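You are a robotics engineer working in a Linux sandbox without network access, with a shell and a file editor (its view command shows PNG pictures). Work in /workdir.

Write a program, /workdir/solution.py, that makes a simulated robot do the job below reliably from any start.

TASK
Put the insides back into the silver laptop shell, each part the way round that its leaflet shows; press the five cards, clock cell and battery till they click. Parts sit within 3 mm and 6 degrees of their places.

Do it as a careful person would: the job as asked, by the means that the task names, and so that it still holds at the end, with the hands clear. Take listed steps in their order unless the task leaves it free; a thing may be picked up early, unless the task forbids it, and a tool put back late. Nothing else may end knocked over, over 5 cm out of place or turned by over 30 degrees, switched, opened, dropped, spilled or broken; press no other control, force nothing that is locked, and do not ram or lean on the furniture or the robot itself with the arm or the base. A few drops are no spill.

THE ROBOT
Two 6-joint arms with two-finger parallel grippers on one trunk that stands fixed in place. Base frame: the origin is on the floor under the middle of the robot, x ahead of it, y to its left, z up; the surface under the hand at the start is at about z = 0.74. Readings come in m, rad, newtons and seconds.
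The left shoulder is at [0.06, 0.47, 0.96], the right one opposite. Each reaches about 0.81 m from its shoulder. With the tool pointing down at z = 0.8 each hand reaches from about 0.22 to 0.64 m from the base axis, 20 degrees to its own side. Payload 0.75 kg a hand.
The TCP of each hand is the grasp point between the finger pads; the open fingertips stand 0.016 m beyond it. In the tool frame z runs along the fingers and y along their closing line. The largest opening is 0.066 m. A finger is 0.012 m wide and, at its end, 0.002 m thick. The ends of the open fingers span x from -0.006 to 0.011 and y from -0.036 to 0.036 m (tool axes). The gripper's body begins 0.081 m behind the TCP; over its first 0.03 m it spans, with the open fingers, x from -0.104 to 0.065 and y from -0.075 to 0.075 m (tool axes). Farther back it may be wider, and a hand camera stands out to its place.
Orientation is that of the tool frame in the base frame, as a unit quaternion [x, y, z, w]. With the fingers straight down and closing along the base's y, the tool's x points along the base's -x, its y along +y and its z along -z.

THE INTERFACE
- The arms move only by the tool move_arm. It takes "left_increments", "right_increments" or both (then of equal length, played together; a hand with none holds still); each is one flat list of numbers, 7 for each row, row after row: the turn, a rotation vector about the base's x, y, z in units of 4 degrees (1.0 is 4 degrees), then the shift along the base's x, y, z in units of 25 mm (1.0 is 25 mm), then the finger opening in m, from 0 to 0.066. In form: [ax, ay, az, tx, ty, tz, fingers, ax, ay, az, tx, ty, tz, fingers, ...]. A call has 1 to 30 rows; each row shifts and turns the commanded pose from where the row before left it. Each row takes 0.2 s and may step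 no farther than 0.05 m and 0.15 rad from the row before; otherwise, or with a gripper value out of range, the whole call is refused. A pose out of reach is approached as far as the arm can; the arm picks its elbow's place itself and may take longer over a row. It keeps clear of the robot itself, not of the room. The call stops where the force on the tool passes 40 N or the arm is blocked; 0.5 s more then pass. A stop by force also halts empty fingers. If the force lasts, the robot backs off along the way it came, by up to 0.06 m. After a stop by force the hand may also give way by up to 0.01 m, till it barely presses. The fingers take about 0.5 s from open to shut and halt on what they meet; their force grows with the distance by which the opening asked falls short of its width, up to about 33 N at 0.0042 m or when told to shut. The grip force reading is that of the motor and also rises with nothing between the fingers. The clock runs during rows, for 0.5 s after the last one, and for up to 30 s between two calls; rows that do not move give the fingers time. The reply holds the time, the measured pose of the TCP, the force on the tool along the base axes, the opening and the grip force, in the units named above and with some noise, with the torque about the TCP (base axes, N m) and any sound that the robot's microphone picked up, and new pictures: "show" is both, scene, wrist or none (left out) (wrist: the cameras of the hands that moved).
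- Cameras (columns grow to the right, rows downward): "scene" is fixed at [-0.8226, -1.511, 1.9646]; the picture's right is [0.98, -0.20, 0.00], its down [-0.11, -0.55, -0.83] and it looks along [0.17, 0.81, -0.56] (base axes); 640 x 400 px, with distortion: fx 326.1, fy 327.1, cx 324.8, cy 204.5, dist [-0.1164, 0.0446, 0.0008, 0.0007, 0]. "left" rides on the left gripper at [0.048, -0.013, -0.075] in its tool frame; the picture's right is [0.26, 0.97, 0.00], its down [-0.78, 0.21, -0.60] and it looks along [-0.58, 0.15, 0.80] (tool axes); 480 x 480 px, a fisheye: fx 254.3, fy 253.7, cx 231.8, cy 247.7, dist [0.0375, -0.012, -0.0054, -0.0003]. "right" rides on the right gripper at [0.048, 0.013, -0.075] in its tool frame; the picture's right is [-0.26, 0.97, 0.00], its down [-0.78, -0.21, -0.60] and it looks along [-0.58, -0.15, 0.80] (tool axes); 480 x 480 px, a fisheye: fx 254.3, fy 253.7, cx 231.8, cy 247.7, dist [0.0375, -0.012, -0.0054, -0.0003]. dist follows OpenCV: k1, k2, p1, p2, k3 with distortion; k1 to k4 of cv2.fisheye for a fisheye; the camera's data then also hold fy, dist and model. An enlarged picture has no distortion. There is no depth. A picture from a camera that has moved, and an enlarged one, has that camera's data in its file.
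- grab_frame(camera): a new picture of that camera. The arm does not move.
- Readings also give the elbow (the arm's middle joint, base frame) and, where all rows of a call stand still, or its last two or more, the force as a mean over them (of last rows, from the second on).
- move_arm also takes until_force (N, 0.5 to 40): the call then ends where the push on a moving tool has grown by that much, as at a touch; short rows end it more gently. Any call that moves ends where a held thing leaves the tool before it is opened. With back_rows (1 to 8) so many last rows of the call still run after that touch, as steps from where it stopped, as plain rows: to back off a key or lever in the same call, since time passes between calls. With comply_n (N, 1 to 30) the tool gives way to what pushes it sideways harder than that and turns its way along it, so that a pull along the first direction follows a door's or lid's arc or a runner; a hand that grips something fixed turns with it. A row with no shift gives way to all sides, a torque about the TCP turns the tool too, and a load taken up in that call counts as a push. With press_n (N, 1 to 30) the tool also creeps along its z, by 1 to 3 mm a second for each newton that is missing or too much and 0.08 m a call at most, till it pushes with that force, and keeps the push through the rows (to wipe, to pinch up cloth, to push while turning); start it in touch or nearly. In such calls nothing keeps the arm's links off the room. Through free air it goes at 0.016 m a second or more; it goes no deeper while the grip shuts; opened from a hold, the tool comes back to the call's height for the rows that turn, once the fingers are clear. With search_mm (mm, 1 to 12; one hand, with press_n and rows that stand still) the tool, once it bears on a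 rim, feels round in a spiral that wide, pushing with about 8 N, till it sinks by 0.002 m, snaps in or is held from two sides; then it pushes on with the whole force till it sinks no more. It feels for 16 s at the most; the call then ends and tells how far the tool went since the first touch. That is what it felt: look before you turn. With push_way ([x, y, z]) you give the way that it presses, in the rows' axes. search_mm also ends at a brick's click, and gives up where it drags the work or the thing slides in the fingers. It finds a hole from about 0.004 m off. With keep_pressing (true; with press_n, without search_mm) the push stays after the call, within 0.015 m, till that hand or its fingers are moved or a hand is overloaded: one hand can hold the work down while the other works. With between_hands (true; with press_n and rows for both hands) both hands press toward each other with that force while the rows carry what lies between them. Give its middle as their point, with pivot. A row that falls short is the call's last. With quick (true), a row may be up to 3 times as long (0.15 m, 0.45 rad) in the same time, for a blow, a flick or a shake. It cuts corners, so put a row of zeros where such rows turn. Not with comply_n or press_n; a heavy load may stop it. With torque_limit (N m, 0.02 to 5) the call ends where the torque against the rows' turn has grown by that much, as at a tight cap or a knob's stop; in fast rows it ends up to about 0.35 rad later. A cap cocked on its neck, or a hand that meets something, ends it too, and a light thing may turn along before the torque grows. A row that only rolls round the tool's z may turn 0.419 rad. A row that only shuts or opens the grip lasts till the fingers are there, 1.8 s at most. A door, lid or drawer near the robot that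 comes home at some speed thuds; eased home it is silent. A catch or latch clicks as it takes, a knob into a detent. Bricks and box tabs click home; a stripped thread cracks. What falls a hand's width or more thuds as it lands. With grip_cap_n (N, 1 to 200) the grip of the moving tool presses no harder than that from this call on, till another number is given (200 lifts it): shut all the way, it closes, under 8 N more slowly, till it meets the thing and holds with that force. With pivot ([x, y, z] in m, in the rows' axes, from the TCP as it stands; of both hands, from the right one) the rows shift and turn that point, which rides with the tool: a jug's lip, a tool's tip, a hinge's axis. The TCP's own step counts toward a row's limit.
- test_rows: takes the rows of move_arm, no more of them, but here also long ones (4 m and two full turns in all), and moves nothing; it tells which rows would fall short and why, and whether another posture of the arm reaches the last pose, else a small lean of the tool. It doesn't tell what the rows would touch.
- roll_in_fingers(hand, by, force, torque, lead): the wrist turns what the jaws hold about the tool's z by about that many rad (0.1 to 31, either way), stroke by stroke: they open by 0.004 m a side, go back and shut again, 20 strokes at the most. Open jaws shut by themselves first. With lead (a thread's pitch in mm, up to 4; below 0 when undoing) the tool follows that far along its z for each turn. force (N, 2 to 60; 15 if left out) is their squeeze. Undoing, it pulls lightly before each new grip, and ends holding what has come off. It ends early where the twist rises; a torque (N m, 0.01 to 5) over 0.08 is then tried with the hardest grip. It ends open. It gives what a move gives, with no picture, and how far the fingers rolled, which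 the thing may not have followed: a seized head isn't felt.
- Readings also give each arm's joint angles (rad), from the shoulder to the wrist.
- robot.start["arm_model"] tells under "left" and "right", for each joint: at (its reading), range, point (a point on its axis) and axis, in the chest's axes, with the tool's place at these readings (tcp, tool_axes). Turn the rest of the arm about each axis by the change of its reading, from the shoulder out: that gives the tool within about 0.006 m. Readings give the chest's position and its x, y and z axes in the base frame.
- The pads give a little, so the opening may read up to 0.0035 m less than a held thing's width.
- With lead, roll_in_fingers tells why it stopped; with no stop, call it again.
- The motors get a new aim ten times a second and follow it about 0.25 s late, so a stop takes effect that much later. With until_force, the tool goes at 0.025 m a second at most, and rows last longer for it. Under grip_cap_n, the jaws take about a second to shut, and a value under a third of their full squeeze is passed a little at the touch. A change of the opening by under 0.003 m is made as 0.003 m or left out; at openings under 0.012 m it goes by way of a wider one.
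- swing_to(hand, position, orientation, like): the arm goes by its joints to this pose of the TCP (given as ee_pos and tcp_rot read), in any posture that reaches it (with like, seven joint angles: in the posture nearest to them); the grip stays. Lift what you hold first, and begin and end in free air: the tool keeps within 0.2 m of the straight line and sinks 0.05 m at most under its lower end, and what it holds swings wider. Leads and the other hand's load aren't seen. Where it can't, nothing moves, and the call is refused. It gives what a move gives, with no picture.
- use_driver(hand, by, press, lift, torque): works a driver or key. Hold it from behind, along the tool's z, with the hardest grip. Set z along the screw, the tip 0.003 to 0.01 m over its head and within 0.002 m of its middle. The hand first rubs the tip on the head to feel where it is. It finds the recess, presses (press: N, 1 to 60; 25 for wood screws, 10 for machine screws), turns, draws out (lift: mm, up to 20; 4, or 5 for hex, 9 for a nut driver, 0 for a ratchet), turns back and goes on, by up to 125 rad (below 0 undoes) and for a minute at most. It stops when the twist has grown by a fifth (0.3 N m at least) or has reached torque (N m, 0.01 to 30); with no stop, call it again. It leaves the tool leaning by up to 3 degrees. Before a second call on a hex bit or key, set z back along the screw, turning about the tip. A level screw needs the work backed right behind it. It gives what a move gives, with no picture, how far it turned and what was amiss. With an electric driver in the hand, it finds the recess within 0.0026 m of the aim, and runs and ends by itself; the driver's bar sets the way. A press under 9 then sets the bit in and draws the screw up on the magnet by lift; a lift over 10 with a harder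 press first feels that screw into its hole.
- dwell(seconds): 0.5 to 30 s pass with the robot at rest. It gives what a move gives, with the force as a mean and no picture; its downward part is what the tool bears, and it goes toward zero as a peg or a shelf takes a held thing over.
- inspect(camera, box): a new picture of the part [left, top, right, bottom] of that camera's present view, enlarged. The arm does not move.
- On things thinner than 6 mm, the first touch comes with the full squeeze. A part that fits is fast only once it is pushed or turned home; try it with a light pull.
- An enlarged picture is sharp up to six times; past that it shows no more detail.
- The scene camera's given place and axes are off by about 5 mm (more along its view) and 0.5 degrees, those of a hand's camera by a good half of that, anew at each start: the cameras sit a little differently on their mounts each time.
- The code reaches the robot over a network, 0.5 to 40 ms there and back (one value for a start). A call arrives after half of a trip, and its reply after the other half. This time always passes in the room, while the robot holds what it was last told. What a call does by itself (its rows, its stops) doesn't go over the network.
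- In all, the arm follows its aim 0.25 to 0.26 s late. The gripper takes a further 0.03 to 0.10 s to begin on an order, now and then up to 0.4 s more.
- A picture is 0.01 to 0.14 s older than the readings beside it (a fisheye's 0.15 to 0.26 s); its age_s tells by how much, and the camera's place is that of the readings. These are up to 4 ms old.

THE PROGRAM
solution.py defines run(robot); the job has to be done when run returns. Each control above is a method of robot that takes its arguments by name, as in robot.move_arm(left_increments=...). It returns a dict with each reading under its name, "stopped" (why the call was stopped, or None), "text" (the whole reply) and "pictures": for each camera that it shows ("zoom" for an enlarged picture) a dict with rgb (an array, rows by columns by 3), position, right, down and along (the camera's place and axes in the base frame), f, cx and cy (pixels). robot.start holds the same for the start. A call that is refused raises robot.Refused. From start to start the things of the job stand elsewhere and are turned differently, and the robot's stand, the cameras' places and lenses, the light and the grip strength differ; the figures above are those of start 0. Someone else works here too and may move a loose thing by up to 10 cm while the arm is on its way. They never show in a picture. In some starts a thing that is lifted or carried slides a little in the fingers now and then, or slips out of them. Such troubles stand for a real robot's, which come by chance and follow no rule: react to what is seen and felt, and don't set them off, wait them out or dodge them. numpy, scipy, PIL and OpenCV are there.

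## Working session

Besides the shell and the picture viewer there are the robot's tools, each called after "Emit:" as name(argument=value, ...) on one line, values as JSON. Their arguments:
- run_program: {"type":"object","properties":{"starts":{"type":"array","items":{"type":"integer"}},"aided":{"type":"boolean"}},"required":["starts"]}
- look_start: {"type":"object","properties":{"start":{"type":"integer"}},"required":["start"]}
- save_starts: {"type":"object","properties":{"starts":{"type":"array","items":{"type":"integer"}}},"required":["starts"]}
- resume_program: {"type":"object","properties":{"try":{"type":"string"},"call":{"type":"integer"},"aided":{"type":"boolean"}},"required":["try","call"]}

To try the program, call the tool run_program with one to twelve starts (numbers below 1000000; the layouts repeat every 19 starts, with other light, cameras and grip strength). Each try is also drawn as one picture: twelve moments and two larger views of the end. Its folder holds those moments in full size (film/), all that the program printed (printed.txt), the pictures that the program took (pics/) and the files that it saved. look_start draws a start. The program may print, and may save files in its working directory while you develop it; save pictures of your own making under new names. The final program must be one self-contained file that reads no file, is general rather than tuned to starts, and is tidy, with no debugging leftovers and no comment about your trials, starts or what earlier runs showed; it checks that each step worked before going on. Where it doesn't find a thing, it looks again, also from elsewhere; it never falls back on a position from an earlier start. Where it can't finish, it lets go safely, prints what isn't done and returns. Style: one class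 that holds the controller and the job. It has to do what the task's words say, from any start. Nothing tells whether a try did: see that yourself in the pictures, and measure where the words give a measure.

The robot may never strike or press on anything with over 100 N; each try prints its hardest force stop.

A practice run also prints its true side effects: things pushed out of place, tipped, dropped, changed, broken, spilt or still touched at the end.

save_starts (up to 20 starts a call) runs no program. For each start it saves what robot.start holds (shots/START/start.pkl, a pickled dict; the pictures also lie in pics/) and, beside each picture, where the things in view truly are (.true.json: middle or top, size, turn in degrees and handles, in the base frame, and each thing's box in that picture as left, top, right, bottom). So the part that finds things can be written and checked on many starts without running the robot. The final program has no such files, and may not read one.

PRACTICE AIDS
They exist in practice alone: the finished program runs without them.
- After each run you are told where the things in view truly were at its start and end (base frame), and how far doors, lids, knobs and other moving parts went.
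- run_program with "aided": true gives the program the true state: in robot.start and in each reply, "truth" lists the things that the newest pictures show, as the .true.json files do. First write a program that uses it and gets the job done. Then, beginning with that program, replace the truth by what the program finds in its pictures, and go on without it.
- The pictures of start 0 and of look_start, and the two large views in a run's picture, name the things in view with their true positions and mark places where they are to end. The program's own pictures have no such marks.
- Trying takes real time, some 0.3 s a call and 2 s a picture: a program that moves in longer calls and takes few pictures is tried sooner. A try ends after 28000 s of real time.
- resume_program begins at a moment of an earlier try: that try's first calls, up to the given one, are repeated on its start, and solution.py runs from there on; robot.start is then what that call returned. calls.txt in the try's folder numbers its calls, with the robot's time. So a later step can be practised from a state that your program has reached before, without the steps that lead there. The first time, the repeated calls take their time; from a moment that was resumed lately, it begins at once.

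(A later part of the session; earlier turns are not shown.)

```bash
cd /workdir; cat src/q_handle.py src/r_plates.py src/z_job.py
```

```text
    # Taking parts and putting them down.

    def middle(self, part, place=None):
        return apply(part.pose if place is None else place, UP * part.solids[0].high)

    def span(self, part):
        return .03 + 2 * norm(corners(part.solids)[:, :2]).max()

    def examine(self, part):
        """Takes a close look at a part where it is thought to be; tells whether it is there."""
        views = self.masked([self.look(self.middle(part), self.span(part))], part)
        found = self.recognise(part.kind, part.pose, views, .005, refit)
        if found.quality > .55:
            self.update(part, found.pose)
        return found.quality > .55

    def update(self, thing, place):
        """Notes a new pose of a thing, and of the parts that it holds."""
        change = place @ inverse(thing.pose)
        for part in [part for part in self.parts if part.base is thing and part.placed]:
            self.update(part, change @ part.pose)
        thing.pose = place

    def locate(self, part):
        """Finds a part: where it was last seen, else round about there, else anywhere on the table."""
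        if part.pose is not None and self.examine(part):
            return
        if part.lying:
            self.flatten(part, part.lying.pose)
        if part.pose is not None and self.spot(part, [self.overview(*part.pose[:2, 3])]) and self.examine(part):
            return
        self.sweep()
        if part.pose is None or not self.examine(part):
            raise Setback('it was not found')

    def register(self, base, views):
        """Measures the shell or the board afresh near where the views look; gives its pose as it appears there."""
        focus = pose(apply(inverse(base.pose), views[0].point) * (1, 1, 0))
        solids = [SimpleNamespace(**{**vars(solid), 'outline': solid.outline - focus[:2, 3]}) for solid in base.solids]
        for error in (2 * MM, 8 * MM):
            found = fit(solids, base.pose @ focus, self.masked(views, base), [error, error, .0015, .006, .006, 6 * error], 2 * error)
            if found.quality > .5 and found.count > 25:
                break
        else:
            raise Setback('the %s is not where it was' % base.kind)
        change = inverse(base.pose @ focus) @ found.pose
        self.update(base, base.pose @ focus @ flat(*change[:2, 3], 0, yaw_of(change)) @ inverse(focus))
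        return found.pose @ inverse(focus)

    def pinch(self, hand, part):
        self.play(hand, [], opening=0, wait=1, grip_cap_n=HANDLING[part.kind].squeeze)
        return self.reading[hand + '_finger_gap']

    def measure_hold(self, hand, error):
        """Looks how the held part lies in the fingers."""
        hold, tip = self.held[hand], self.tip(hand)
        view = self.snapshot(hand, self.middle(hold.part, tip @ hold.place), self.span(hold.part))
        found = refit(hold.part.solids, tip @ hold.place, [view], [error] * 3 + [.08, .08, .08 if hold.part.kind != 'cell' else .001], 2 * error)
        if found.quality < .45:
            raise Setback('it is not in the fingers as it should be')
        hold.place = inverse(tip) @ found.pose

    def pick(self, part, leg):
        hand = leg.hand
        gaps = np.minimum(leg.width + MM * np.array([14, 10, 7, 5, 3.5]), WIDEST)
        rooms = clearance(apply(part.pose @ leg.tip, np.array([gripper(gap) for gap in gaps])) + UP * 2 * MM, self.things(part), 1.5 * MM)
        opening = max(gaps[rooms.argmax()], .012)
        depth = min(corners(part.solids)[:, 2].max() - leg.tip[2, 3], .014)
        self.travel(hand, shifted(part.pose @ leg.tip, UP * (depth + .014)), opening=opening, wait=3)
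        view = self.snapshot(hand, self.middle(part), self.span(part))
        found = refit(part.solids, part.pose, self.masked([view], part), [.003, .003, .002, .02, .02, .04 if part.kind != 'cell' else .001])
        if found.quality < .5:
            raise Setback('it has moved')
        self.update(part, found.pose)
        goal = part.pose @ leg.tip
        touch = self.hover(hand, shifted(goal, UP * max(depth + .003, .006)))
        if self.lower(hand, goal, 0, depth if opening < leg.width + .006 else -2 * MM, touch) < -MM:
            self.hop(hand, goal, 3 * MM)
            self.lower(hand, goal, 0, -2 * MM, touch)
        gap = self.pinch(hand, part)
        if not leg.width - .008 < gap < leg.width + .005 or gap < .002:
            self.release(hand, opening)
            raise Setback('the fingers missed it')
        place = inverse(self.tip(hand)) @ part.pose
        place[1, 3] = inverse(leg.tip)[1, 3]
        self.held[hand] = SimpleNamespace(part=part, place=place, width=min(leg.width, gap + .0035))
        self.move(hand, shifted(goal, UP * .02), pace=.005)
        self.measure_hold(hand, .003)

    def lose(self, hand):
        hold, self.held[hand] = self.held[hand], None
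        place = self.tip(hand) @ hold.place
        hold.part.pose = flat(*place[:2, 3], self.surface(place[:3, 3], hold.part), yaw_of(place))
        raise Setback('it slipped out of the fingers')

    def release(self, hand, opening=None):
        """Opens the fingers a little and draws them up."""
        hold, self.held[hand] = self.held[hand], None
        if hold:
            hold.part.pose = self.tip(hand) @ hold.place
        self.play(hand, [], opening=opening or max(hold.width + .0035, .012), wait=2, grip_cap_n=200)
        tip = self.tip(hand)
        self.move(hand, shifted(tip, UP * .006), pace=.002)
        self.move(hand, self.raised(hand, self.tip(hand), tip[2, 3] + .03), pace=.01)

    def put_down(self, hand, place):
        self.travel(hand, shifted(place @ inverse(self.held[hand].place), UP * .012))
        self.lower(hand, place, -.01, 0, self.hover(hand, shifted(place @ inverse(self.held[hand].place), UP * .005)))
        self.release(hand)

    def insert(self, hand, home):
        """Brings the held part over its place, lines the two up by sight and feels it in."""
        hold = self.held[hand]
        part, handling = hold.part, HANDLING[hold.part.kind]
        target, part.clicks = part.base.pose @ home, self.clicks
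        self.travel(hand, shifted(target @ inverse(hold.place), UP * .026), wait=3)
        self.measure_hold(hand, .002)
        view = self.snapshot(hand, target[:3, 3], self.span(part) + .04)
        view = hide(view, [apply(self.tip(hand) @ hold.place, corners([solid])) for solid in part.solids])
        goal = self.register(part.base, [view]) @ home
        touch = self.hover(hand, shifted(goal @ inverse(hold.place), UP * (handling.rim + 4.5 * MM)))
        height = top = self.lower(hand, goal, -.004, handling.rim, touch)
        depth = handling.rim - handling.drop
        for count in range(1, 13):
            if height < handling.drop + .35 * depth or height < top - .7 * depth:
                break
            spot = nudged(goal, .3 * MM * np.sqrt(count) * np.array([np.cos(2.4 * count), np.sin(2.4 * count), 0, 0, 0, 0]))
            self.hop(hand, spot, 3.5 * MM)
            top, height = max(top, height), self.lower(hand, spot, -.004, height, touch)
        if part.lying:
            self.lay_down(hand)
        else:
            self.release(hand)

    def inspect(self, part):
        """Looks at a part and at what it sits on; tells whether it is in its place."""
        view = self.look(self.middle(part), self.span(part) + .03)
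        local = self.register(part.base, [view])
        found = refit(part.solids, part.pose, self.masked([view], part), [.003, .003, .003, .08, .08, .08 if part.kind != 'cell' else .001], .005)
        miss = inverse(local @ part.home) @ found.pose
        askew = min(abs(wrap(yaw_of(miss) - yaw * DEG)) for yaw in EQUAL_TURNS.get(part.kind, [0])) * (part.kind != 'cell')
        height = apply(miss, level(part.solids[0], 0))[:, 2].max()
        part.placed = (found.quality > .5 and norm(miss[:2, 3]) < 1.8 * MM and askew < 4 * DEG
                       and height < (3.4 if part.kind in CLICKING else 2.4) * MM)
        if found.quality > .5:
            self.update(part, part.base.pose @ part.home @ (flat(*miss[:2, 3], 0, yaw_of(miss)) if part.placed else miss))
        return part.placed

    def fetch(self, part):
        """One leg of a part's way: takes it and puts it in its place or, failing that, somewhere better."""
        leg = self.plan(part)
        self.pick(part, leg)
        hold = self.held[leg.hand]
        options = ways(part.kind, [inverse(hold.place)], [hold.width], [0])
        leg = self.route(part, options, np.where(np.array(HANDS) == leg.hand, 0, np.inf)[:, None])
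        if not np.isfinite(leg.cost):
            self.put_down(leg.hand, part.pose)
        elif leg.relay is not None:
            self.put_down(leg.hand, leg.relay)
        else:
            self.insert(leg.hand, leg.home)
            self.inspect(part)

    def press(self, part):
        """Presses a part down with the shut fingers, harder and harder, until it clicks."""
        options = [part.pose @ pose(UP * corners(part.solids)[:, 2].max(), tool_axes(heading * DEG, lean * DEG))
                   for heading in range(0, 360, 30) for lean in range(-18, 49, 6)]
        tips = np.array([shifted(tip, UP * abs(tip[2, 0]) * 5 * MM) for tip in options])
        free = clearance(apply(tips, gripper(0)), self.things(part)) > 2 * MM
        costs = np.array([self.strain(hand, tips) + 4 * tips[:, 2, 0] ** 2 + np.where(free, 0, np.inf) for hand in HANDS])
        if not np.isfinite(costs).any():
            raise Setback('it cannot be reached to press it')
        hand, tip = HANDS[costs.argmin() // len(tips)], tips[costs.argmin() % len(tips)]
        self.travel(hand, shifted(tip, UP * .02), opening=0, grip_cap_n=10)
        self.hover(hand, shifted(tip, UP * .003))
        for force in (8, 13, 19, 26):
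            stopped = self.send(hand, [self.aim[hand]] * 8, dict(press_n=force, push_way=[0, 0, -1]))
            part.clicked = self.clicks > part.clicks
            if stopped or part.clicked:
                break
        self.move(hand, shifted(self.tip(hand), UP * .02), pace=.005)
        if not part.clicked:
            self.inspect(part)
            raise Setback('it did not click')

    # The caddy and the drive.

    def easiest(self, part, paths, costs, gap, margin):
        """Out of some paths for the fingertips, the easiest that an arm can follow without touching other things."""
        totals = []
        for hand in HANDS:
            smooth = np.abs(np.diff(self.solve(hand, paths), axis=1)).max((1, 2)) < 1.2
            totals.append(np.where(smooth, self.strain(hand, paths).mean(1) + costs, np.inf))
        for index in np.argsort(totals, axis=None)[:np.isfinite(totals).sum()]:
            hand, choice = divmod(index, len(paths))
            if clearance(apply(paths[choice], gripper(gap)), self.things(part), margin).min() >= margin:
                return SimpleNamespace(hand=HANDS[hand], choice=choice, path=paths[choice], cost=totals[hand][choice], gap=gap)

    def floor_plan(self, part):
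        """A function that tells how far points x + i y lie from other things, and one that tells how far from the mat's edge."""
        step, maps = .002, np.zeros((2, 900, 900), np.uint8)
        for thing in self.things(part):
            for solid in thing.solids:
                cv2.fillConvexPoly(maps[0], np.int32(np.rint((apply(thing.pose, level(solid, 0))[:, :2] + (0, .9)) / step)), 1)
        cv2.fillConvexPoly(maps[1], np.int32((self.mat + (0, .9)) / step), 1)
        maps = [cv2.distanceTransform(mask, cv2.DIST_L2, 5) * step for mask in (1 - maps[0], maps[1])]
        return [lambda points, image=image: image[tuple(np.clip(np.rint(np.array([points.imag + .9, points.real]) / step), 0, 899).astype(int))]
                for image in maps]

    def berths(self, part):
        """Poses along the shell's rim where a plate can be tipped up, each with the easiest way to do that."""
        (length, _, _), (paths, costs), found = PLATES[part.kind], levers(part.kind, 15), []
        for side, (out, along) in enumerate([(.185, .1225), (.1225, .185)] * 2):
            for across in np.arange(.025 - along, along - .025, .012):
                place = self.shell.pose @ flat(0, 0, 0, side * np.pi / 2) @ flat(-out - length / 2, across, 0)
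                if clearance(apply(place, footprint(part.solids))[None], self.things(part, self.shell))[0] > .004:
                    way = self.easiest(part, place @ np.concatenate([flat(-.006, 0, 0) @ paths[:, :1], paths], 1), costs, WIDEST, 1.5 * MM)
                    if way:
                        way.place, way.cost = place, way.cost + 4 * max(0, abs(across) + .06 - along) / .06
                        found.append(way)
        return found

    def next_push(self, part, berths):
        """The first of the fewest steady pushes that take a plate to a berth, from a search over places scattered on the mat."""
        def coded(place):
            return complex(*place[:2, 3]), yaw_of(place)

        room, inland = self.floor_plan(part)
        outline = np.concatenate([np.linspace(a, b, 8, endpoint=False) for a, b in pairwise(
            np.array([(1, 1), (-1, 1), (-1, -1), (1, -1), (1, 1)]) * PLATES[part.kind][:2] / 2 @ (1, 1j))])
        start, goals = np.array([coded(part.pose)]), np.array([coded(berth.place) for berth in berths])
        random = np.random.default_rng(0).random((3, 90000))
        nodes = np.c_[.15 + .55 * random[0] + 1.4j * (random[1] - .5), 2 * np.pi * random[2]]
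        edge = .3 * PLATES[part.kind][0]
        nodes = nodes[(room(nodes[:, :1] + np.exp(1j * nodes[:, 1:]) * outline).min(1) > .007) & (inland(nodes[:, 0]) > edge)]
        detour = np.abs(nodes[:, 0] - start[0, 0]) + np.abs(nodes[:, :1] - goals[:, 0]).min(1)
        nodes = np.vstack([start, goals, nodes[np.argsort(detour * random[0, :len(nodes)] ** .3)[:2000]]])

        tips, tip_costs = pushers(part.kind, (4.5,))
        able = np.array([np.concatenate([self.allowed(hand, level_poses(nodes[:, 0], np.exp(1j * nodes[:, 1]) * 1j ** side, self.table)[:, None]
                                                      @ flat(-halves(part.kind, side)[0], 0, 0) @ tips, .1) for hand in HANDS], 1)
                         for side in range(4)])
        costs, firsts = np.r_[0, np.full(len(nodes) - 1, np.inf)], [None] * len(nodes)
        waiting, ends = np.ones(len(nodes), bool), np.array([berth.cost / 3 for berth in berths])
        while np.min(costs[waiting], initial=np.inf) < (costs[1:len(goals) + 1] + ends).min() - 1:
            here = np.argmin(np.where(waiting, costs, np.inf))
            waiting[here] = False
            way, angle = twist(nodes[here], nodes)
            side, across, slip = thrust(part.kind, way, angle)
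            total = costs[here] + 1 + 3 * np.abs(way) + .5 * slip ** 2
            near = np.flatnonzero((slip < 1) & (np.abs(way) < .2) & (total < costs))
            near = near[(able[side[near], here] & able[side[near], near]).any(1)]
            positions, headings = glide(nodes[here], way[near], angle[near], np.linspace(0, 1, 11))
            length, _, gap = halves(part.kind, side[near, None])
            behind = (1j * (across[near, None] + gap / 2 * np.array(SIDES)) - length - .008) * 1j ** side[near, None]
            rooms = room(positions[..., None] + headings[..., None] * outline).min(2)
            free = ((rooms >= np.minimum(np.linspace(rooms[:, 0], rooms[:, -1], 11).T - .002, .005)).all(1) & (rooms[:, 1:-2] > 0).all(1)
                    & (room(positions[..., None] + headings[..., None] * behind[:, None]).min((1, 2)) > .012)
                    & (inland(positions) >= np.minimum(inland(positions[:, :1]), .9 * edge)).all(1))
            for index in near[free]:
                costs[index], firsts[index] = total[index], firsts[here] or (way[index], angle[index], side[index], across[index])
        first = firsts[1 + np.argmin(costs[1:len(goals) + 1] + ends)]
        if not first:
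            raise Setback('there is no room to push it to the shell')
        way, angle, side, across = first
        positions, headings = glide(start[0], way, angle, np.linspace(0, 1, int(abs(way) / .012) + 2))
        return side, level_poses(positions, headings * 1j ** side, self.table) @ flat(0, across, 0)

    def shove(self, part, side, places, heights):
        """Pushes a plate toward a side with both fingertips; `places` are its poses on the way, turned to that side."""
        (length, _, gap), (tips, costs) = halves(part.kind, side), pushers(part.kind, heights)
        change = places[-1] @ inverse(places[0])
        places = np.array([places[0] @ flat(-.005, 0, 0), *places]) @ flat(-length, 0, 0)
        way = self.easiest(part, places @ tips[:, None], costs, gap, .6 * MM)
        if not way:
            raise Setback('the fingers have no room to push it')
        hand, first = way.hand, way.path[0]
        self.travel(hand, shifted(first, UP * .025), opening=gap, grip_cap_n=200)
        touch = self.hover(hand, shifted(first, UP * .012))
        if self.lower(hand, first, 0, -1, touch) > 3 * MM:
            self.withdraw(hand)
            raise Setback('the fingers met something beside it')
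        self.move(hand, *way.path[1:], pace=.007, push=.7 * places[len(places) // 2, :3, 0], free=False)
        self.withdraw(hand, -.004 * places[-1, :3, 0])
        self.update(part, change @ part.pose)

    def withdraw(self, hand, back=(0, 0, 0)):
        tip = shifted(self.tip(hand), back)
        self.move(hand, shifted(tip, UP * .004), self.raised(hand, tip, tip[2, 3] + .03), pace=.006)

    def stand_up(self, part, berth):
        """Presses a plate against the shell with one finger's pad and tips it up on to its foot."""
        hand, ahead = berth.hand, berth.place[:3, 0]
        path = berth.place @ levers(part.kind, 2)[0][berth.choice]
        offset = (part.pose - berth.place)[:3, 3] * (1, 1, 0)
        path = flat(*(offset - ahead * (offset @ ahead))) @ path
        first = shifted(path[0], ahead * (offset @ ahead - .006))
        self.travel(hand, shifted(first, UP * .025), opening=WIDEST, grip_cap_n=200)
        self.lower(hand, first, 0, -1, self.hover(hand, shifted(first, UP * .012)))
        self.move(hand, path[0], pace=.003, push=2 * ahead, free=False, wait=2)
        miss = (self.tip(hand) - path[0])[:3, 3]
        if abs(miss @ ahead) > .007:
            self.withdraw(hand, -.004 * ahead)
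            raise Setback('it does not lie against the shell')
        angles = np.radians(np.arange(2, 91, 2))[:, None]
        along, onward = ahead * np.cos(angles) - UP * np.sin(angles), ahead * np.sin(angles) + UP * np.cos(angles)
        push = along * np.interp(angles, np.radians([0, 60, 80, 90]), [3.5, 6, 5, 2]) + onward * np.cos(angles)
        self.play(hand, [self.solve(hand, shifted(tip, miss * (1, 1, 0))) for tip in path[1:]], push=push, free=False, wait=2)
        self.move(hand, shifted(self.tip(hand), UP * .012), pace=.002)
        self.withdraw(hand)
        kind, lying = part.kind, flat(*offset) @ berth.place
        part.lying = SimpleNamespace(kind=kind, solids=part.solids, home=part.home, pose=lying)
        part.kind = 'upright ' + kind
        part.solids = SHAPES[part.kind]
        part.home = part.home @ flat(-SHORT[kind], 0, 0) @ tipped(kind, SLANT) @ upright(kind)
        part.pose = shifted(lying, -ahead * (offset @ ahead + PLATES[kind][2])) @ tipped(kind, np.pi / 2) @ upright(kind)

    def flatten(self, part, place):
        vars(part).update(vars(part.lying), pose=place, lying=None)

    def lay_down(self, hand):
        """With a plate's foot on the ground, lets its other end down on the lower finger and draws that out from under it."""
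        hold, tip, gap = self.held[hand], self.tip(hand), .05
        part, kind = hold.part, hold.part.lying.kind
        place = tip @ hold.place @ inverse(upright(kind)) @ inverse(tipped(kind, SLANT))
        place = flat(*place[:2, 3], self.table + .004, yaw_of(place)) @ flat(min(SHORT[kind], .006), 0, 0)
        paths, costs = [], []
        for side, lean, last in product(SIDES, (0, 15, -15, 30), np.arange(2, 22, 1.5)):
            axes = turn([0, SLANT - np.pi / 2, 0]) @ tool_axes(side * np.pi / 2, lean * DEG)
            under = turn([0, SLANT, 0]) @ (.013, 0, gap / 2)
            way = [pose(apply(tipped(kind, angle), (-PLATES[kind][0] / 2, 0, 0)) + under, axes) for angle in np.radians(np.linspace(26, last, 5))]
            paths.append(place @ np.array(way + [shifted(way[-1], (-out, 0, 0)) for out in (.008, .016, .024)]))
            costs.append(last / 3 + 4 * norm(turn_vector(paths[-1][0, :3, :3] @ tip[:3, :3].T)))
        costs = np.where(np.isfinite(self.strain(hand, np.array(paths)).sum(1)), costs, np.inf)
        room = [cost if np.isinf(cost) else cost + 5e3 * (.0015 - clearance(apply(path, gripper(gap)), self.things(), .0015).min())
                for cost, path in zip(costs, paths)]
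        self.held[hand] = None
        self.flatten(part, place)
        self.play(hand, [], opening=gap, wait=3, grip_cap_n=200)
        self.move(hand, *paths[np.argmin(room)], pace=.004)
        self.withdraw(hand)

    def nudge(self, part):
        """Pushes a plate that lies on or near its place toward it, from the side where it stands out most."""
        home, best = part.base.pose @ part.home, []
        for side in range(4):
            frame, (length, width, _) = flat(0, 0, 0, side * np.pi / 2), halves(part.kind, side)
            rear = apply(inverse(home @ frame) @ part.pose @ frame, [(-length, -width, 0), (-length, width, 0)])
            out, across, height = -length - rear[:, 0].min(), rear[:, 1].mean(), max(0, rear[:, 2].mean())
            best.append((min(out, .003) + height / 2, side, [home @ frame @ flat(x, across, height) for x in np.linspace(-out, .002, 5)]))
        self.shove(part, *max(best)[1:], (3, 4, 5, 6, 7, 8))

    def coax(self, part):
        """One step for a plate that lies flat."""
        if np.all(np.abs(apply(inverse(self.shell.pose), part.pose[:3, 3])[:2]) < (.185, .1225)):
            self.nudge(part)
            self.inspect(part)
            return
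        berths = self.berths(part)
        if not berths:
            raise Setback('there is no room at the shell to tip it up')
        for berth in berths:
            miss = inverse(berth.place) @ part.pose
            if miss[0, 3] > -.015 and abs(miss[1, 3]) < .007 and abs(yaw_of(miss)) < 6 * DEG and berth.cost < min(b.cost for b in berths) + 3:
                return self.stand_up(part, berth)
        self.shove(part, *self.next_push(part, berths), (4.5, 7))

    # The job.

    def done(self, part):
        return part.placed and (part.clicked or part.kind not in CLICKING)

    def let_go(self):
        """Puts down whatever is held, where it was taken from, and lifts the hands."""
        for hand in HANDS:
            try:
                if self.held[hand]:
                    self.put_down(hand, self.held[hand].part.pose)
                elif self.tip(hand)[2, 3] < self.table + .04:
                    self.withdraw(hand)
            except (Setback, self.robot.Refused):
                if self.held[hand]:
                    self.release(hand)

    def work_on(self, part):
        """Goes on with one part until it is done or has had too many setbacks."""
        setbacks = 0
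        for _ in range(24 if part.kind in PLATES else 8):
            try:
                if part.placed:
                    self.press(part)
                else:
                    part.trouble = 'it would not go into its place'
                    self.locate(part)
                    (self.coax if part.kind in PLATES else self.fetch)(part)
            except (Setback, self.robot.Refused) as trouble:
                part.trouble, setbacks = str(trouble), setbacks + 1
                self.let_go()
            if self.done(part) or setbacks > 2:
                return

    def assemble(self):
        self.calibrate()
        for _ in range(3):
            self.sweep()
            for part in self.parts:
                if not self.done(part) and all(other.placed for other in self.parts if other.kind in UNDER.get(part.kind, [])):
                    if part.kind == 'caddy':
                        self.sweep()
                    self.work_on(part)
            if all(map(self.done, self.parts)):
                break
```

```bash
cd /workdir; cat dev/mk.sh dev/dbg.py dev/job.py dev/full1.py dev/sub.py dev/sf.py; wc -l runs/046_start3/log.txt runs/046_start9/log.txt; ls runs/046_start3 | head -30
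```

```text
cd /workdir; cat src/[a-z]_*.py "$@" > solution.py; python3 -m py_compile solution.py && wc -l solution.py

import pickle,time,os,sys,traceback
np.set_printoptions(precision=1,suppress=True,linewidth=220)
LOG=open('log.txt','w');VIEWS=[];NC=[0];VERB=[0];LOC=[0];LAST=[0]
def log(*a): print(NC[0],*a,file=LOG,flush=True)
def pack(v):
    d=dict(vars(v));d.pop('plan',0);d['image']=(np.clip(np.exp(v.image[...,:3])-14+.5,0,255).astype(np.uint8),v.image[...,3]>.5);return d
class Spy:
    def __init__(s,r): s.r=r;s.start=r.start;s.Refused=r.Refused;s.truth=[]
    def __getattr__(s,k):
        def f(**kw):
            NC[0]+=1;o=getattr(s.r,k)(**kw);s.truth=o.get('truth') or s.truth
            if o.get('stopped'): log('   STOPPED',o['stopped'])
            for l in o['text'].split('\n'):
                if l.strip() and not l.startswith(('clock','left_','right_','chest ','left joints','right joints','stopped','stops so')) and k not in('inspect','grab_frame'): log('   TEXT',l[:300])
            return o
        return f
def d6(d): return '[%.1f %.1f %.1f | %.1f %.1f %.1f]'%(*d[:3]*1e3,*d[3:]/DEG)
_fit=fit;QUIET=[0]
def fit(solids,guess,views,doubt,error=4*MM):
    f=LAST[0]=_fit(solids,guess,views,doubt,error)
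    if not QUIET[0]:
        k=([k for k,s in SHAPES.items() if len(s)==len(solids) and s[0].high==solids[0].high and np.allclose(np.ptp(s[0].outline,axis=0),np.ptp(solids[0].outline,axis=0))]+['?'])[0]
        log('     fit',k,'q%.2f n%d'%(f.quality,f.count),d6(difference(inverse(guess)@f.pose,np.eye(4))),'z%.1f'%(f.pose[2,3]*1e3-740))
        pickle.dump((NC[0],k,[pack(v) for v in views],solids,guess,f.pose,doubt,error),open('fit%04d_%d.pkl'%(NC[0],len(VIEWS)),'wb'));VIEWS.append(0)
    return f
def trace(a,name,show=None,quiet=False):
    f=getattr(a,name)
    def g(*x,**k):
        log(' >',name,*[getattr(v,'kind',v) for v in x if isinstance(v,str) or hasattr(v,'kind')]) if not show else 0
        QUIET[0]+=quiet
        try: r=f(*x,**k)
        except Setback as e: log('  SETBACK in',name,e);raise
        finally: QUIET[0]-=quiet
        if show and show(r,*x): log('  ',name,show(r,*x))
        return r
    setattr(a,name,g)
def save(a,tag):
    pickle.dump(({k:v for k,v in vars(a).items() if k not in('robot','reading') and not callable(v)},NC[0]),open('state%04d.pkl'%NC[0],'wb'));log('STATE',tag,'t=%.0f cpu=%.0f'%(a.reading['clock'],time.process_time()))
def begin(robot,state=None):
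    spy=Spy(robot)
    if state:
        d,n=pickle.load(open('/workdir/runs/'+state,'rb'));NC[0]=n
        a=LaptopAssembler(SimpleNamespace(start=pickle.load(open('/workdir/shots/0/start.pkl','rb'))));vars(a).update(d);a.robot=spy;a.reading=robot.start
    else: a=LaptopAssembler(spy)
    for p in a.parts: p.solids=SHAPES[p.kind]
    for n in('calibrate','sweep','spot'): trace(a,n,quiet=True)
    for n in('pick','insert','put_down','stand_up','lay_down','nudge'): trace(a,n)
    lo=a.locate
    def locate(p):
        save(a,p.kind);QUIET[0]+=p.kind not in('hinge','upright caddy','upright drive')
        try: lo(p)
        except Setback as e: log('  SETBACK in locate',e);raise
        finally: QUIET[0]=0
        log('  at',d6(difference(p.pose,flat(0,0,.74))),*[(t['centre'],t['yaw'],t['tilt']) for t in spy.truth if p.kind.split()[-1] in t['name']])
    a.locate=locate
    trace(a,'next_push',lambda r,p,b:'side %d to %s'%(r[0],d6(difference(r[1][-1]@inverse(r[1][0])@p.pose,flat(0,0,.74)))))
    ea=a.easiest
    def shove(p,side,places,h,f=a.shove):
        try: f(p,side,places,h)
        except Setback as e: log('  SETBACK in shove',e);raise
        log('  shoved',side,'%.1f'%(norm((places[-1]-places[0])[:3,3])*1e3))
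    a.shove=shove
    lg=a.let_go
    a.let_go=lambda:(log('LETGO',traceback.format_exc().strip().split('\n')[-1][:200]),lg())
    trace(a,'route',lambda r,p,*x:'%s c%.1f %s w%.0f tip%s lean%.0f %s'%(p.kind,r.cost,r.hand,r.width*1e3,r.tip[:3,3]*1e3,np.degrees(np.arcsin(r.tip[2,0])),'' if r.relay is None else 'RELAY %s'%(r.relay[:3,3]*1e3)))
    trace(a,'pinch',lambda r,h,p:'gap %.1f F %.1f'%(r*1e3,a.reading[h+'_finger_force']))
    trace(a,'lower',lambda r,h,g,*x:'h %.1f miss %s bear %.1f/%.1f'%(r*1e3,a.steering(h,g)[0]*1e3,a.bearing(h),x[-1]))
    st=a.steering;last=[0]
    def steering(h,g):
        r=st(h,g)
        if VERB[0] and last[0]!=NC[0]: last[0]=NC[0];log('       .',r[0]*1e3,'%.1f'%a.bearing(h))
        return r
    a.steering=steering
    trace(a,'hop',lambda r,h,g,*x:'miss %s'%(a.steering(h,g)[0]*1e3))
    trace(a,'press',lambda r,p:'%s %s'%(p.kind,p.clicked))
    trace(a,'inspect',lambda r,p:'%s %s %s'%(p.kind,r,d6(difference(inverse(LOC[0]@p.home)@LAST[0].pose,np.eye(4)))))
    trace(a,'register',lambda r,*x:LOC.__setitem__(0,r) or '')
    return a
def report(a):
    save(a,'end');print('t=%.0f'%a.reading['clock'],'NOT DONE:',[(p.kind,p.trouble) for p in a.parts if not a.done(p)])
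def job(a,parts):
    for p in parts:
        if p.kind=='caddy' and FRESH[0]: a.sweep()
        if not a.done(p): a.work_on(p)
    report(a)
FRESH=[1]
def run(robot):
    a=begin(robot);a.calibrate();a.sweep();job(a,a.parts)
def sub(p,*pairs):
    s=open(p).read()
    for a,b in zip(pairs[::2],pairs[1::2]):
        assert a in s,(p,a)
        s=s.replace(a,b)
    open(p,'w').write(s)
exec(open('dev/sw.py').read())
def unpack(d): rgb,m=d['image'];return SimpleNamespace(**{**d,'image':np.dstack([tones(rgb),m.astype(np.float32)])})
def loadfit(r,n):
    n,_,j=str(n).partition('.');fs=sorted(glob.glob('%s/fit%04d_*.pkl'%(r,int(n))),key=lambda f:int(f.split('_')[-1][:-4]))
    N,k,V,solids,guess,P,doubt,error=pickle.load(open(fs[int(j or 0)],'rb'));return SimpleNamespace(kind=k,views=[unpack(v) for v in V],solids=solids,guess=guess,pose=P,doubt=doubt,error=error)
def lastrun(s=None): return sorted(glob.glob('runs/*_start%s'%(s or '*')))[-1]
if __name__=='__main__':
    r=sys.argv[1] if '/' in sys.argv[1] else lastrun(sys.argv[1].strip('-'));ims=[];lb=[]
    for n in sys.argv[2:]:
        f=loadfit(r,n.strip('cr'))
        for v in f.views: ims.append(overlay(v,[(f.solids,f.pose)],crop='c' in n,raw='r' in n));lb.append(n+f.kind)
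    sheet(ims,cols=min(4,len(ims)),size=400 if len(ims)>3 else 480,labels=lb)
  808 runs/046_start3/log.txt
  110 runs/046_start9/log.txt
  918 total
calls.txt
film
film.png
fit0085_0.pkl
fit0091_1.pkl
fit0093_2.pkl
fit0094_3.pkl
fit0111_4.pkl
fit0111_5.pkl
fit0116_10.pkl
fit0116_6.pkl
fit0116_7.pkl
fit0116_8.pkl
fit0116_9.pkl
fit0123_11.pkl
fit0123_12.pkl
fit0123_13.pkl
fit0123_14.pkl
fit0123_15.pkl
fit0125_16.pkl
fit0125_17.pkl
fit0125_18.pkl
fit0125_19.pkl
fit0125_20.pkl
fit0126_21.pkl
fit0148_22.pkl
fit0148_23.pkl
fit0152_24.pkl
fit0159_25.pkl
fit0162_26.pkl
```

```bash
cd /workdir; cat runs/046_start9/log.txt | cut -c1-200; cat runs/046_start9/printed.txt | tail -30
```

```text
0  > calibrate
45  > sweep
81  > spot board
81  > spot battery
81  > spot drive
81  > spot pipe
81  > spot caddy
81  > spot hinge
81  > spot hinge
81  > spot blower
81  > spot memory
81  > spot memory
81  > spot reader
81  > spot port
81  > spot chip
81  > spot speaker
81  > spot speaker
81  > spot storage
81  > spot radio
81  > spot jack
81  > spot modem
81  > spot cell
81 STATE blower t=165 cpu=36
83   at [338.6 544.9 1.0 | -0.2 -0.1 -86.3] ([0.329, 0.545, 0.745], -86.0, 0)
83    route blower c0.7 left w60 tip[ 0.1 -0.   3.5] lean6 
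83  > pick blower
85      fit blower q1.00 n631 [-0.5 0.2 -0.4 | -0.2 -0.3 0.1] z0.6
90    lower h -0.1 miss [-0.9 -0.7  0.1 -4.3] bear 3.2/5.5
91    pinch gap 59.1 F 18.9
93      fit blower q1.00 n562 [-0.3 0.0 -0.2 | 0.1 0.5 0.0] z19.5
93    route blower c0.4 left w60 tip[-0.6  0.   3.5] lean7 
93  > insert left
95      fit blower q0.95 n519 [0.1 -0.0 -0.1 | -0.4 0.4 0.2] z31.6
96      fit shell q0.91 n166 [0.0 0.0 0.4 | -0.0 0.1 -0.0] z1.1
113    lower h -0.3 miss [-0.   0.3  0.3 -3.7] bear 6.9/5.2
118      fit shell q0.91 n294 [-0.5 0.0 -0.0 | -0.1 0.0 0.0] z0.7
118      fit blower q1.00 n283 [-0.2 -0.3 0.2 | -0.1 -0.2 0.0] z5.0
118    inspect blower True [0.6 -0.3 0.2 | -0.2 -0.2 0.2]
118 STATE jack t=238 cpu=37
118  > sweep
155  > spot board
155  > spot battery
155  > spot drive
155  > spot pipe
155  > spot caddy
155  > spot hinge
155  > spot hinge
155  > spot memory
155  > spot memory
155  > spot reader
155  > spot port
155  > spot chip
155  > spot speaker
155  > spot speaker
155  > spot storage
155  > spot radio
155  > spot jack
155  > spot modem
155  > spot cell
157   at [273.6 -84.6 1.6 | -0.0 -0.0 -32.2] ([0.268, -0.084, 0.747], -32.0, 0)
157    route jack c0.7 right w12 tip[0.  0.  6.5] lean0 
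157  > pick jack
161      fit jack q0.70 n173 [0.9 0.1 -2.1 | -0.3 -1.6 -0.6] z-0.5
161      fit jack q0.72 n178 [-2.0 0.1 -2.1 | -0.3 -0.9 -0.4] z-0.5
161      fit jack q0.44 n109 [2.3 -0.0 -1.7 | -0.3 0.1 0.0] z-0.1
161      fit jack q0.36 n114 [1.3 1.8 -0.5 | -0.8 -1.6 -0.6] z1.1
161      fit jack q0.70 n172 [0.7 2.9 -1.9 | -0.3 -0.8 -0.2] z-0.3
166    lower h -0.7 miss [0.5 0.4 0.7 1.1] bear 2.6/5.0
167    pinch gap 11.1 F 14.9
169      fit jack q0.67 n84 [0.1 -0.3 0.3 | -0.2 0.3 0.2] z17.0
169      fit jack q0.33 n45 [-0.9 -0.2 -0.0 | -0.1 0.1 -0.3] z16.7
169      fit jack q0.43 n63 [0.5 -0.3 0.3 | -0.1 -0.2 -0.2] z16.9
169      fit jack q0.28 n37 [-0.1 1.8 0.4 | 3.0 -0.3 -0.1] z17.0
169      fit jack q0.13 n22 [0.3 -1.8 -0.8 | 1.2 -1.1 0.4] z15.9
169    route jack c0.9 right w12 tip[-0.1  1.4  5.4] lean-0 
169  > insert right
171      fit jack q0.76 n97 [0.5 -0.2 0.2 | -0.0 -1.5 -0.6] z31.3
172      fit shell q0.73 n216 [0.7 -0.2 -0.1 | 0.1 0.1 0.0] z0.6
181    lower h -1.0 miss [-1.  -0.2  1.   1.4] bear 7.0/5.6
186      fit shell q0.75 n234 [-0.2 0.2 -0.4 | 0.0 -0.0 -0.2] z0.3
186      fit jack q0.97 n123 [-0.5 -0.2 1.6 | 0.8 -0.3 0.3] z5.3
186    inspect jack True [-0.4 0.6 0.9 | 0.9 -0.1 0.4]
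186 STATE board t=371 cpu=64
188   at [361.9 368.2 -0.4 | -0.3 -0.0 -95.7] ([0.354, 0.369, 0.748], -95.0, 0) ([0.292, -0.381, 0.744], -64.0, 0)
188    route board c0.6 left w26 tip[ 0.1 -0.   5.5] lean6 
188  > pick board
190      fit board q0.85 n420 [-0.5 0.5 0.0 | 0.1 0.0 -0.1] z-0.4
194    lower h -0.2 miss [ 1.2 -0.3  0.2  2.9] bear 3.2/5.7
195    pinch gap 25.4 F 32.8
197      fit board q0.84 n379 [0.1 0.4 0.5 | -0.0 0.2 0.1] z18.6
197    route board c0.3 left w26 tip[-0.2 -0.4  4.7] lean6 
197  > insert left
200      fit board q0.84 n389 [-0.0 -0.1 -0.0 | -0.0 -0.1 0.1] z32.5
201      fit shell q0.91 n113 [-0.4 -0.4 -0.2 | -0.1 0.0 0.1] z0.5
217    lower h 0.7 miss [-0.4  0.6 -0.7 -0.2] bear 4.1/3.9
222      fit shell q0.92 n315 [0.1 -0.2 -0.5 | -0.1 0.1 0.1] z0.3
222      fit board q0.91 n680 [-0.3 -0.3 -1.2 | 0.6 -0.1 -0.0] z7.8
222    inspect board True [0.2 0.3 -0.3 | 0.1 -0.2 -0.1]
222 STATE chip t=417 cpu=66
224   at [661.0 -423.6 17.4 | 0.4 -0.2 -6.3] ([0.657, -0.421, 0.755], -6.0, 0)
224    route chip c9.4 right w35 tip[1.8 0.  0.7] lean-12 RELAY [410.  -50.  744.7]
224  > pick chip
226      fit chip q0.91 n715 [-0.2 -0.0 -0.3 | -0.3 0.5 0.0] z17.0
229    lower h -1.1 miss [ 0.9 -0.6  1.1 -5.9] bear 1.9/5.0
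230    hop miss [-1.4 -0.1 -1.2 -5.3]
233    lower h -0.4 miss [ 0.4 -0.1  0.4  0.7] bear 2.1/5.0
234    pinch gap 34.6 F 7.1
236      fit chip q0.80 n475 [0.1 -0.0 0.1 | -0.4 -0.3 -0.0] z35.0
236    route chip cinf left w35 tip[ 0.3  0.  -1. ] lean-11 
236  > put_down left
Traceback (most recent call last):
  File "solution.py", line 1698, in run
    a=begin(robot);a.calibrate();a.sweep();job(a,a.parts)
                                           ~~~^^^^^^^^^^^
  File "solution.py", line 1694, in job
    if not a.done(p): a.work_on(p)
                      ~~~~~~~~~^^^
  File "solution.py", line 1592, in work_on
    (self.coax if part.kind in PLATES else self.fetch)(part)
    ~~~~~~~~~~~~~~~~~~~~~~~~~~~~~~~~~~~~~~~~~~~~~~~~~~^^^^^^
  File "solution.py", line 1354, in fetch
    self.put_down(leg.hand, part.pose)
    ~~~~~~~~~~~~~^^^^^^^^^^^^^^^^^^^^^
  File "solution.py", line 1641, in g
    try: r=f(*x,**k)
           ~^^^^^^^^
  File "solution.py", line 1304, in put_down
    self.travel(hand, shifted(place @ inverse(self.held[hand].place), UP * .012))
                                              ^^^^^^^^^^^^^^^^^^^^^
AttributeError: 'NoneType' object has no attribute 'place'
```

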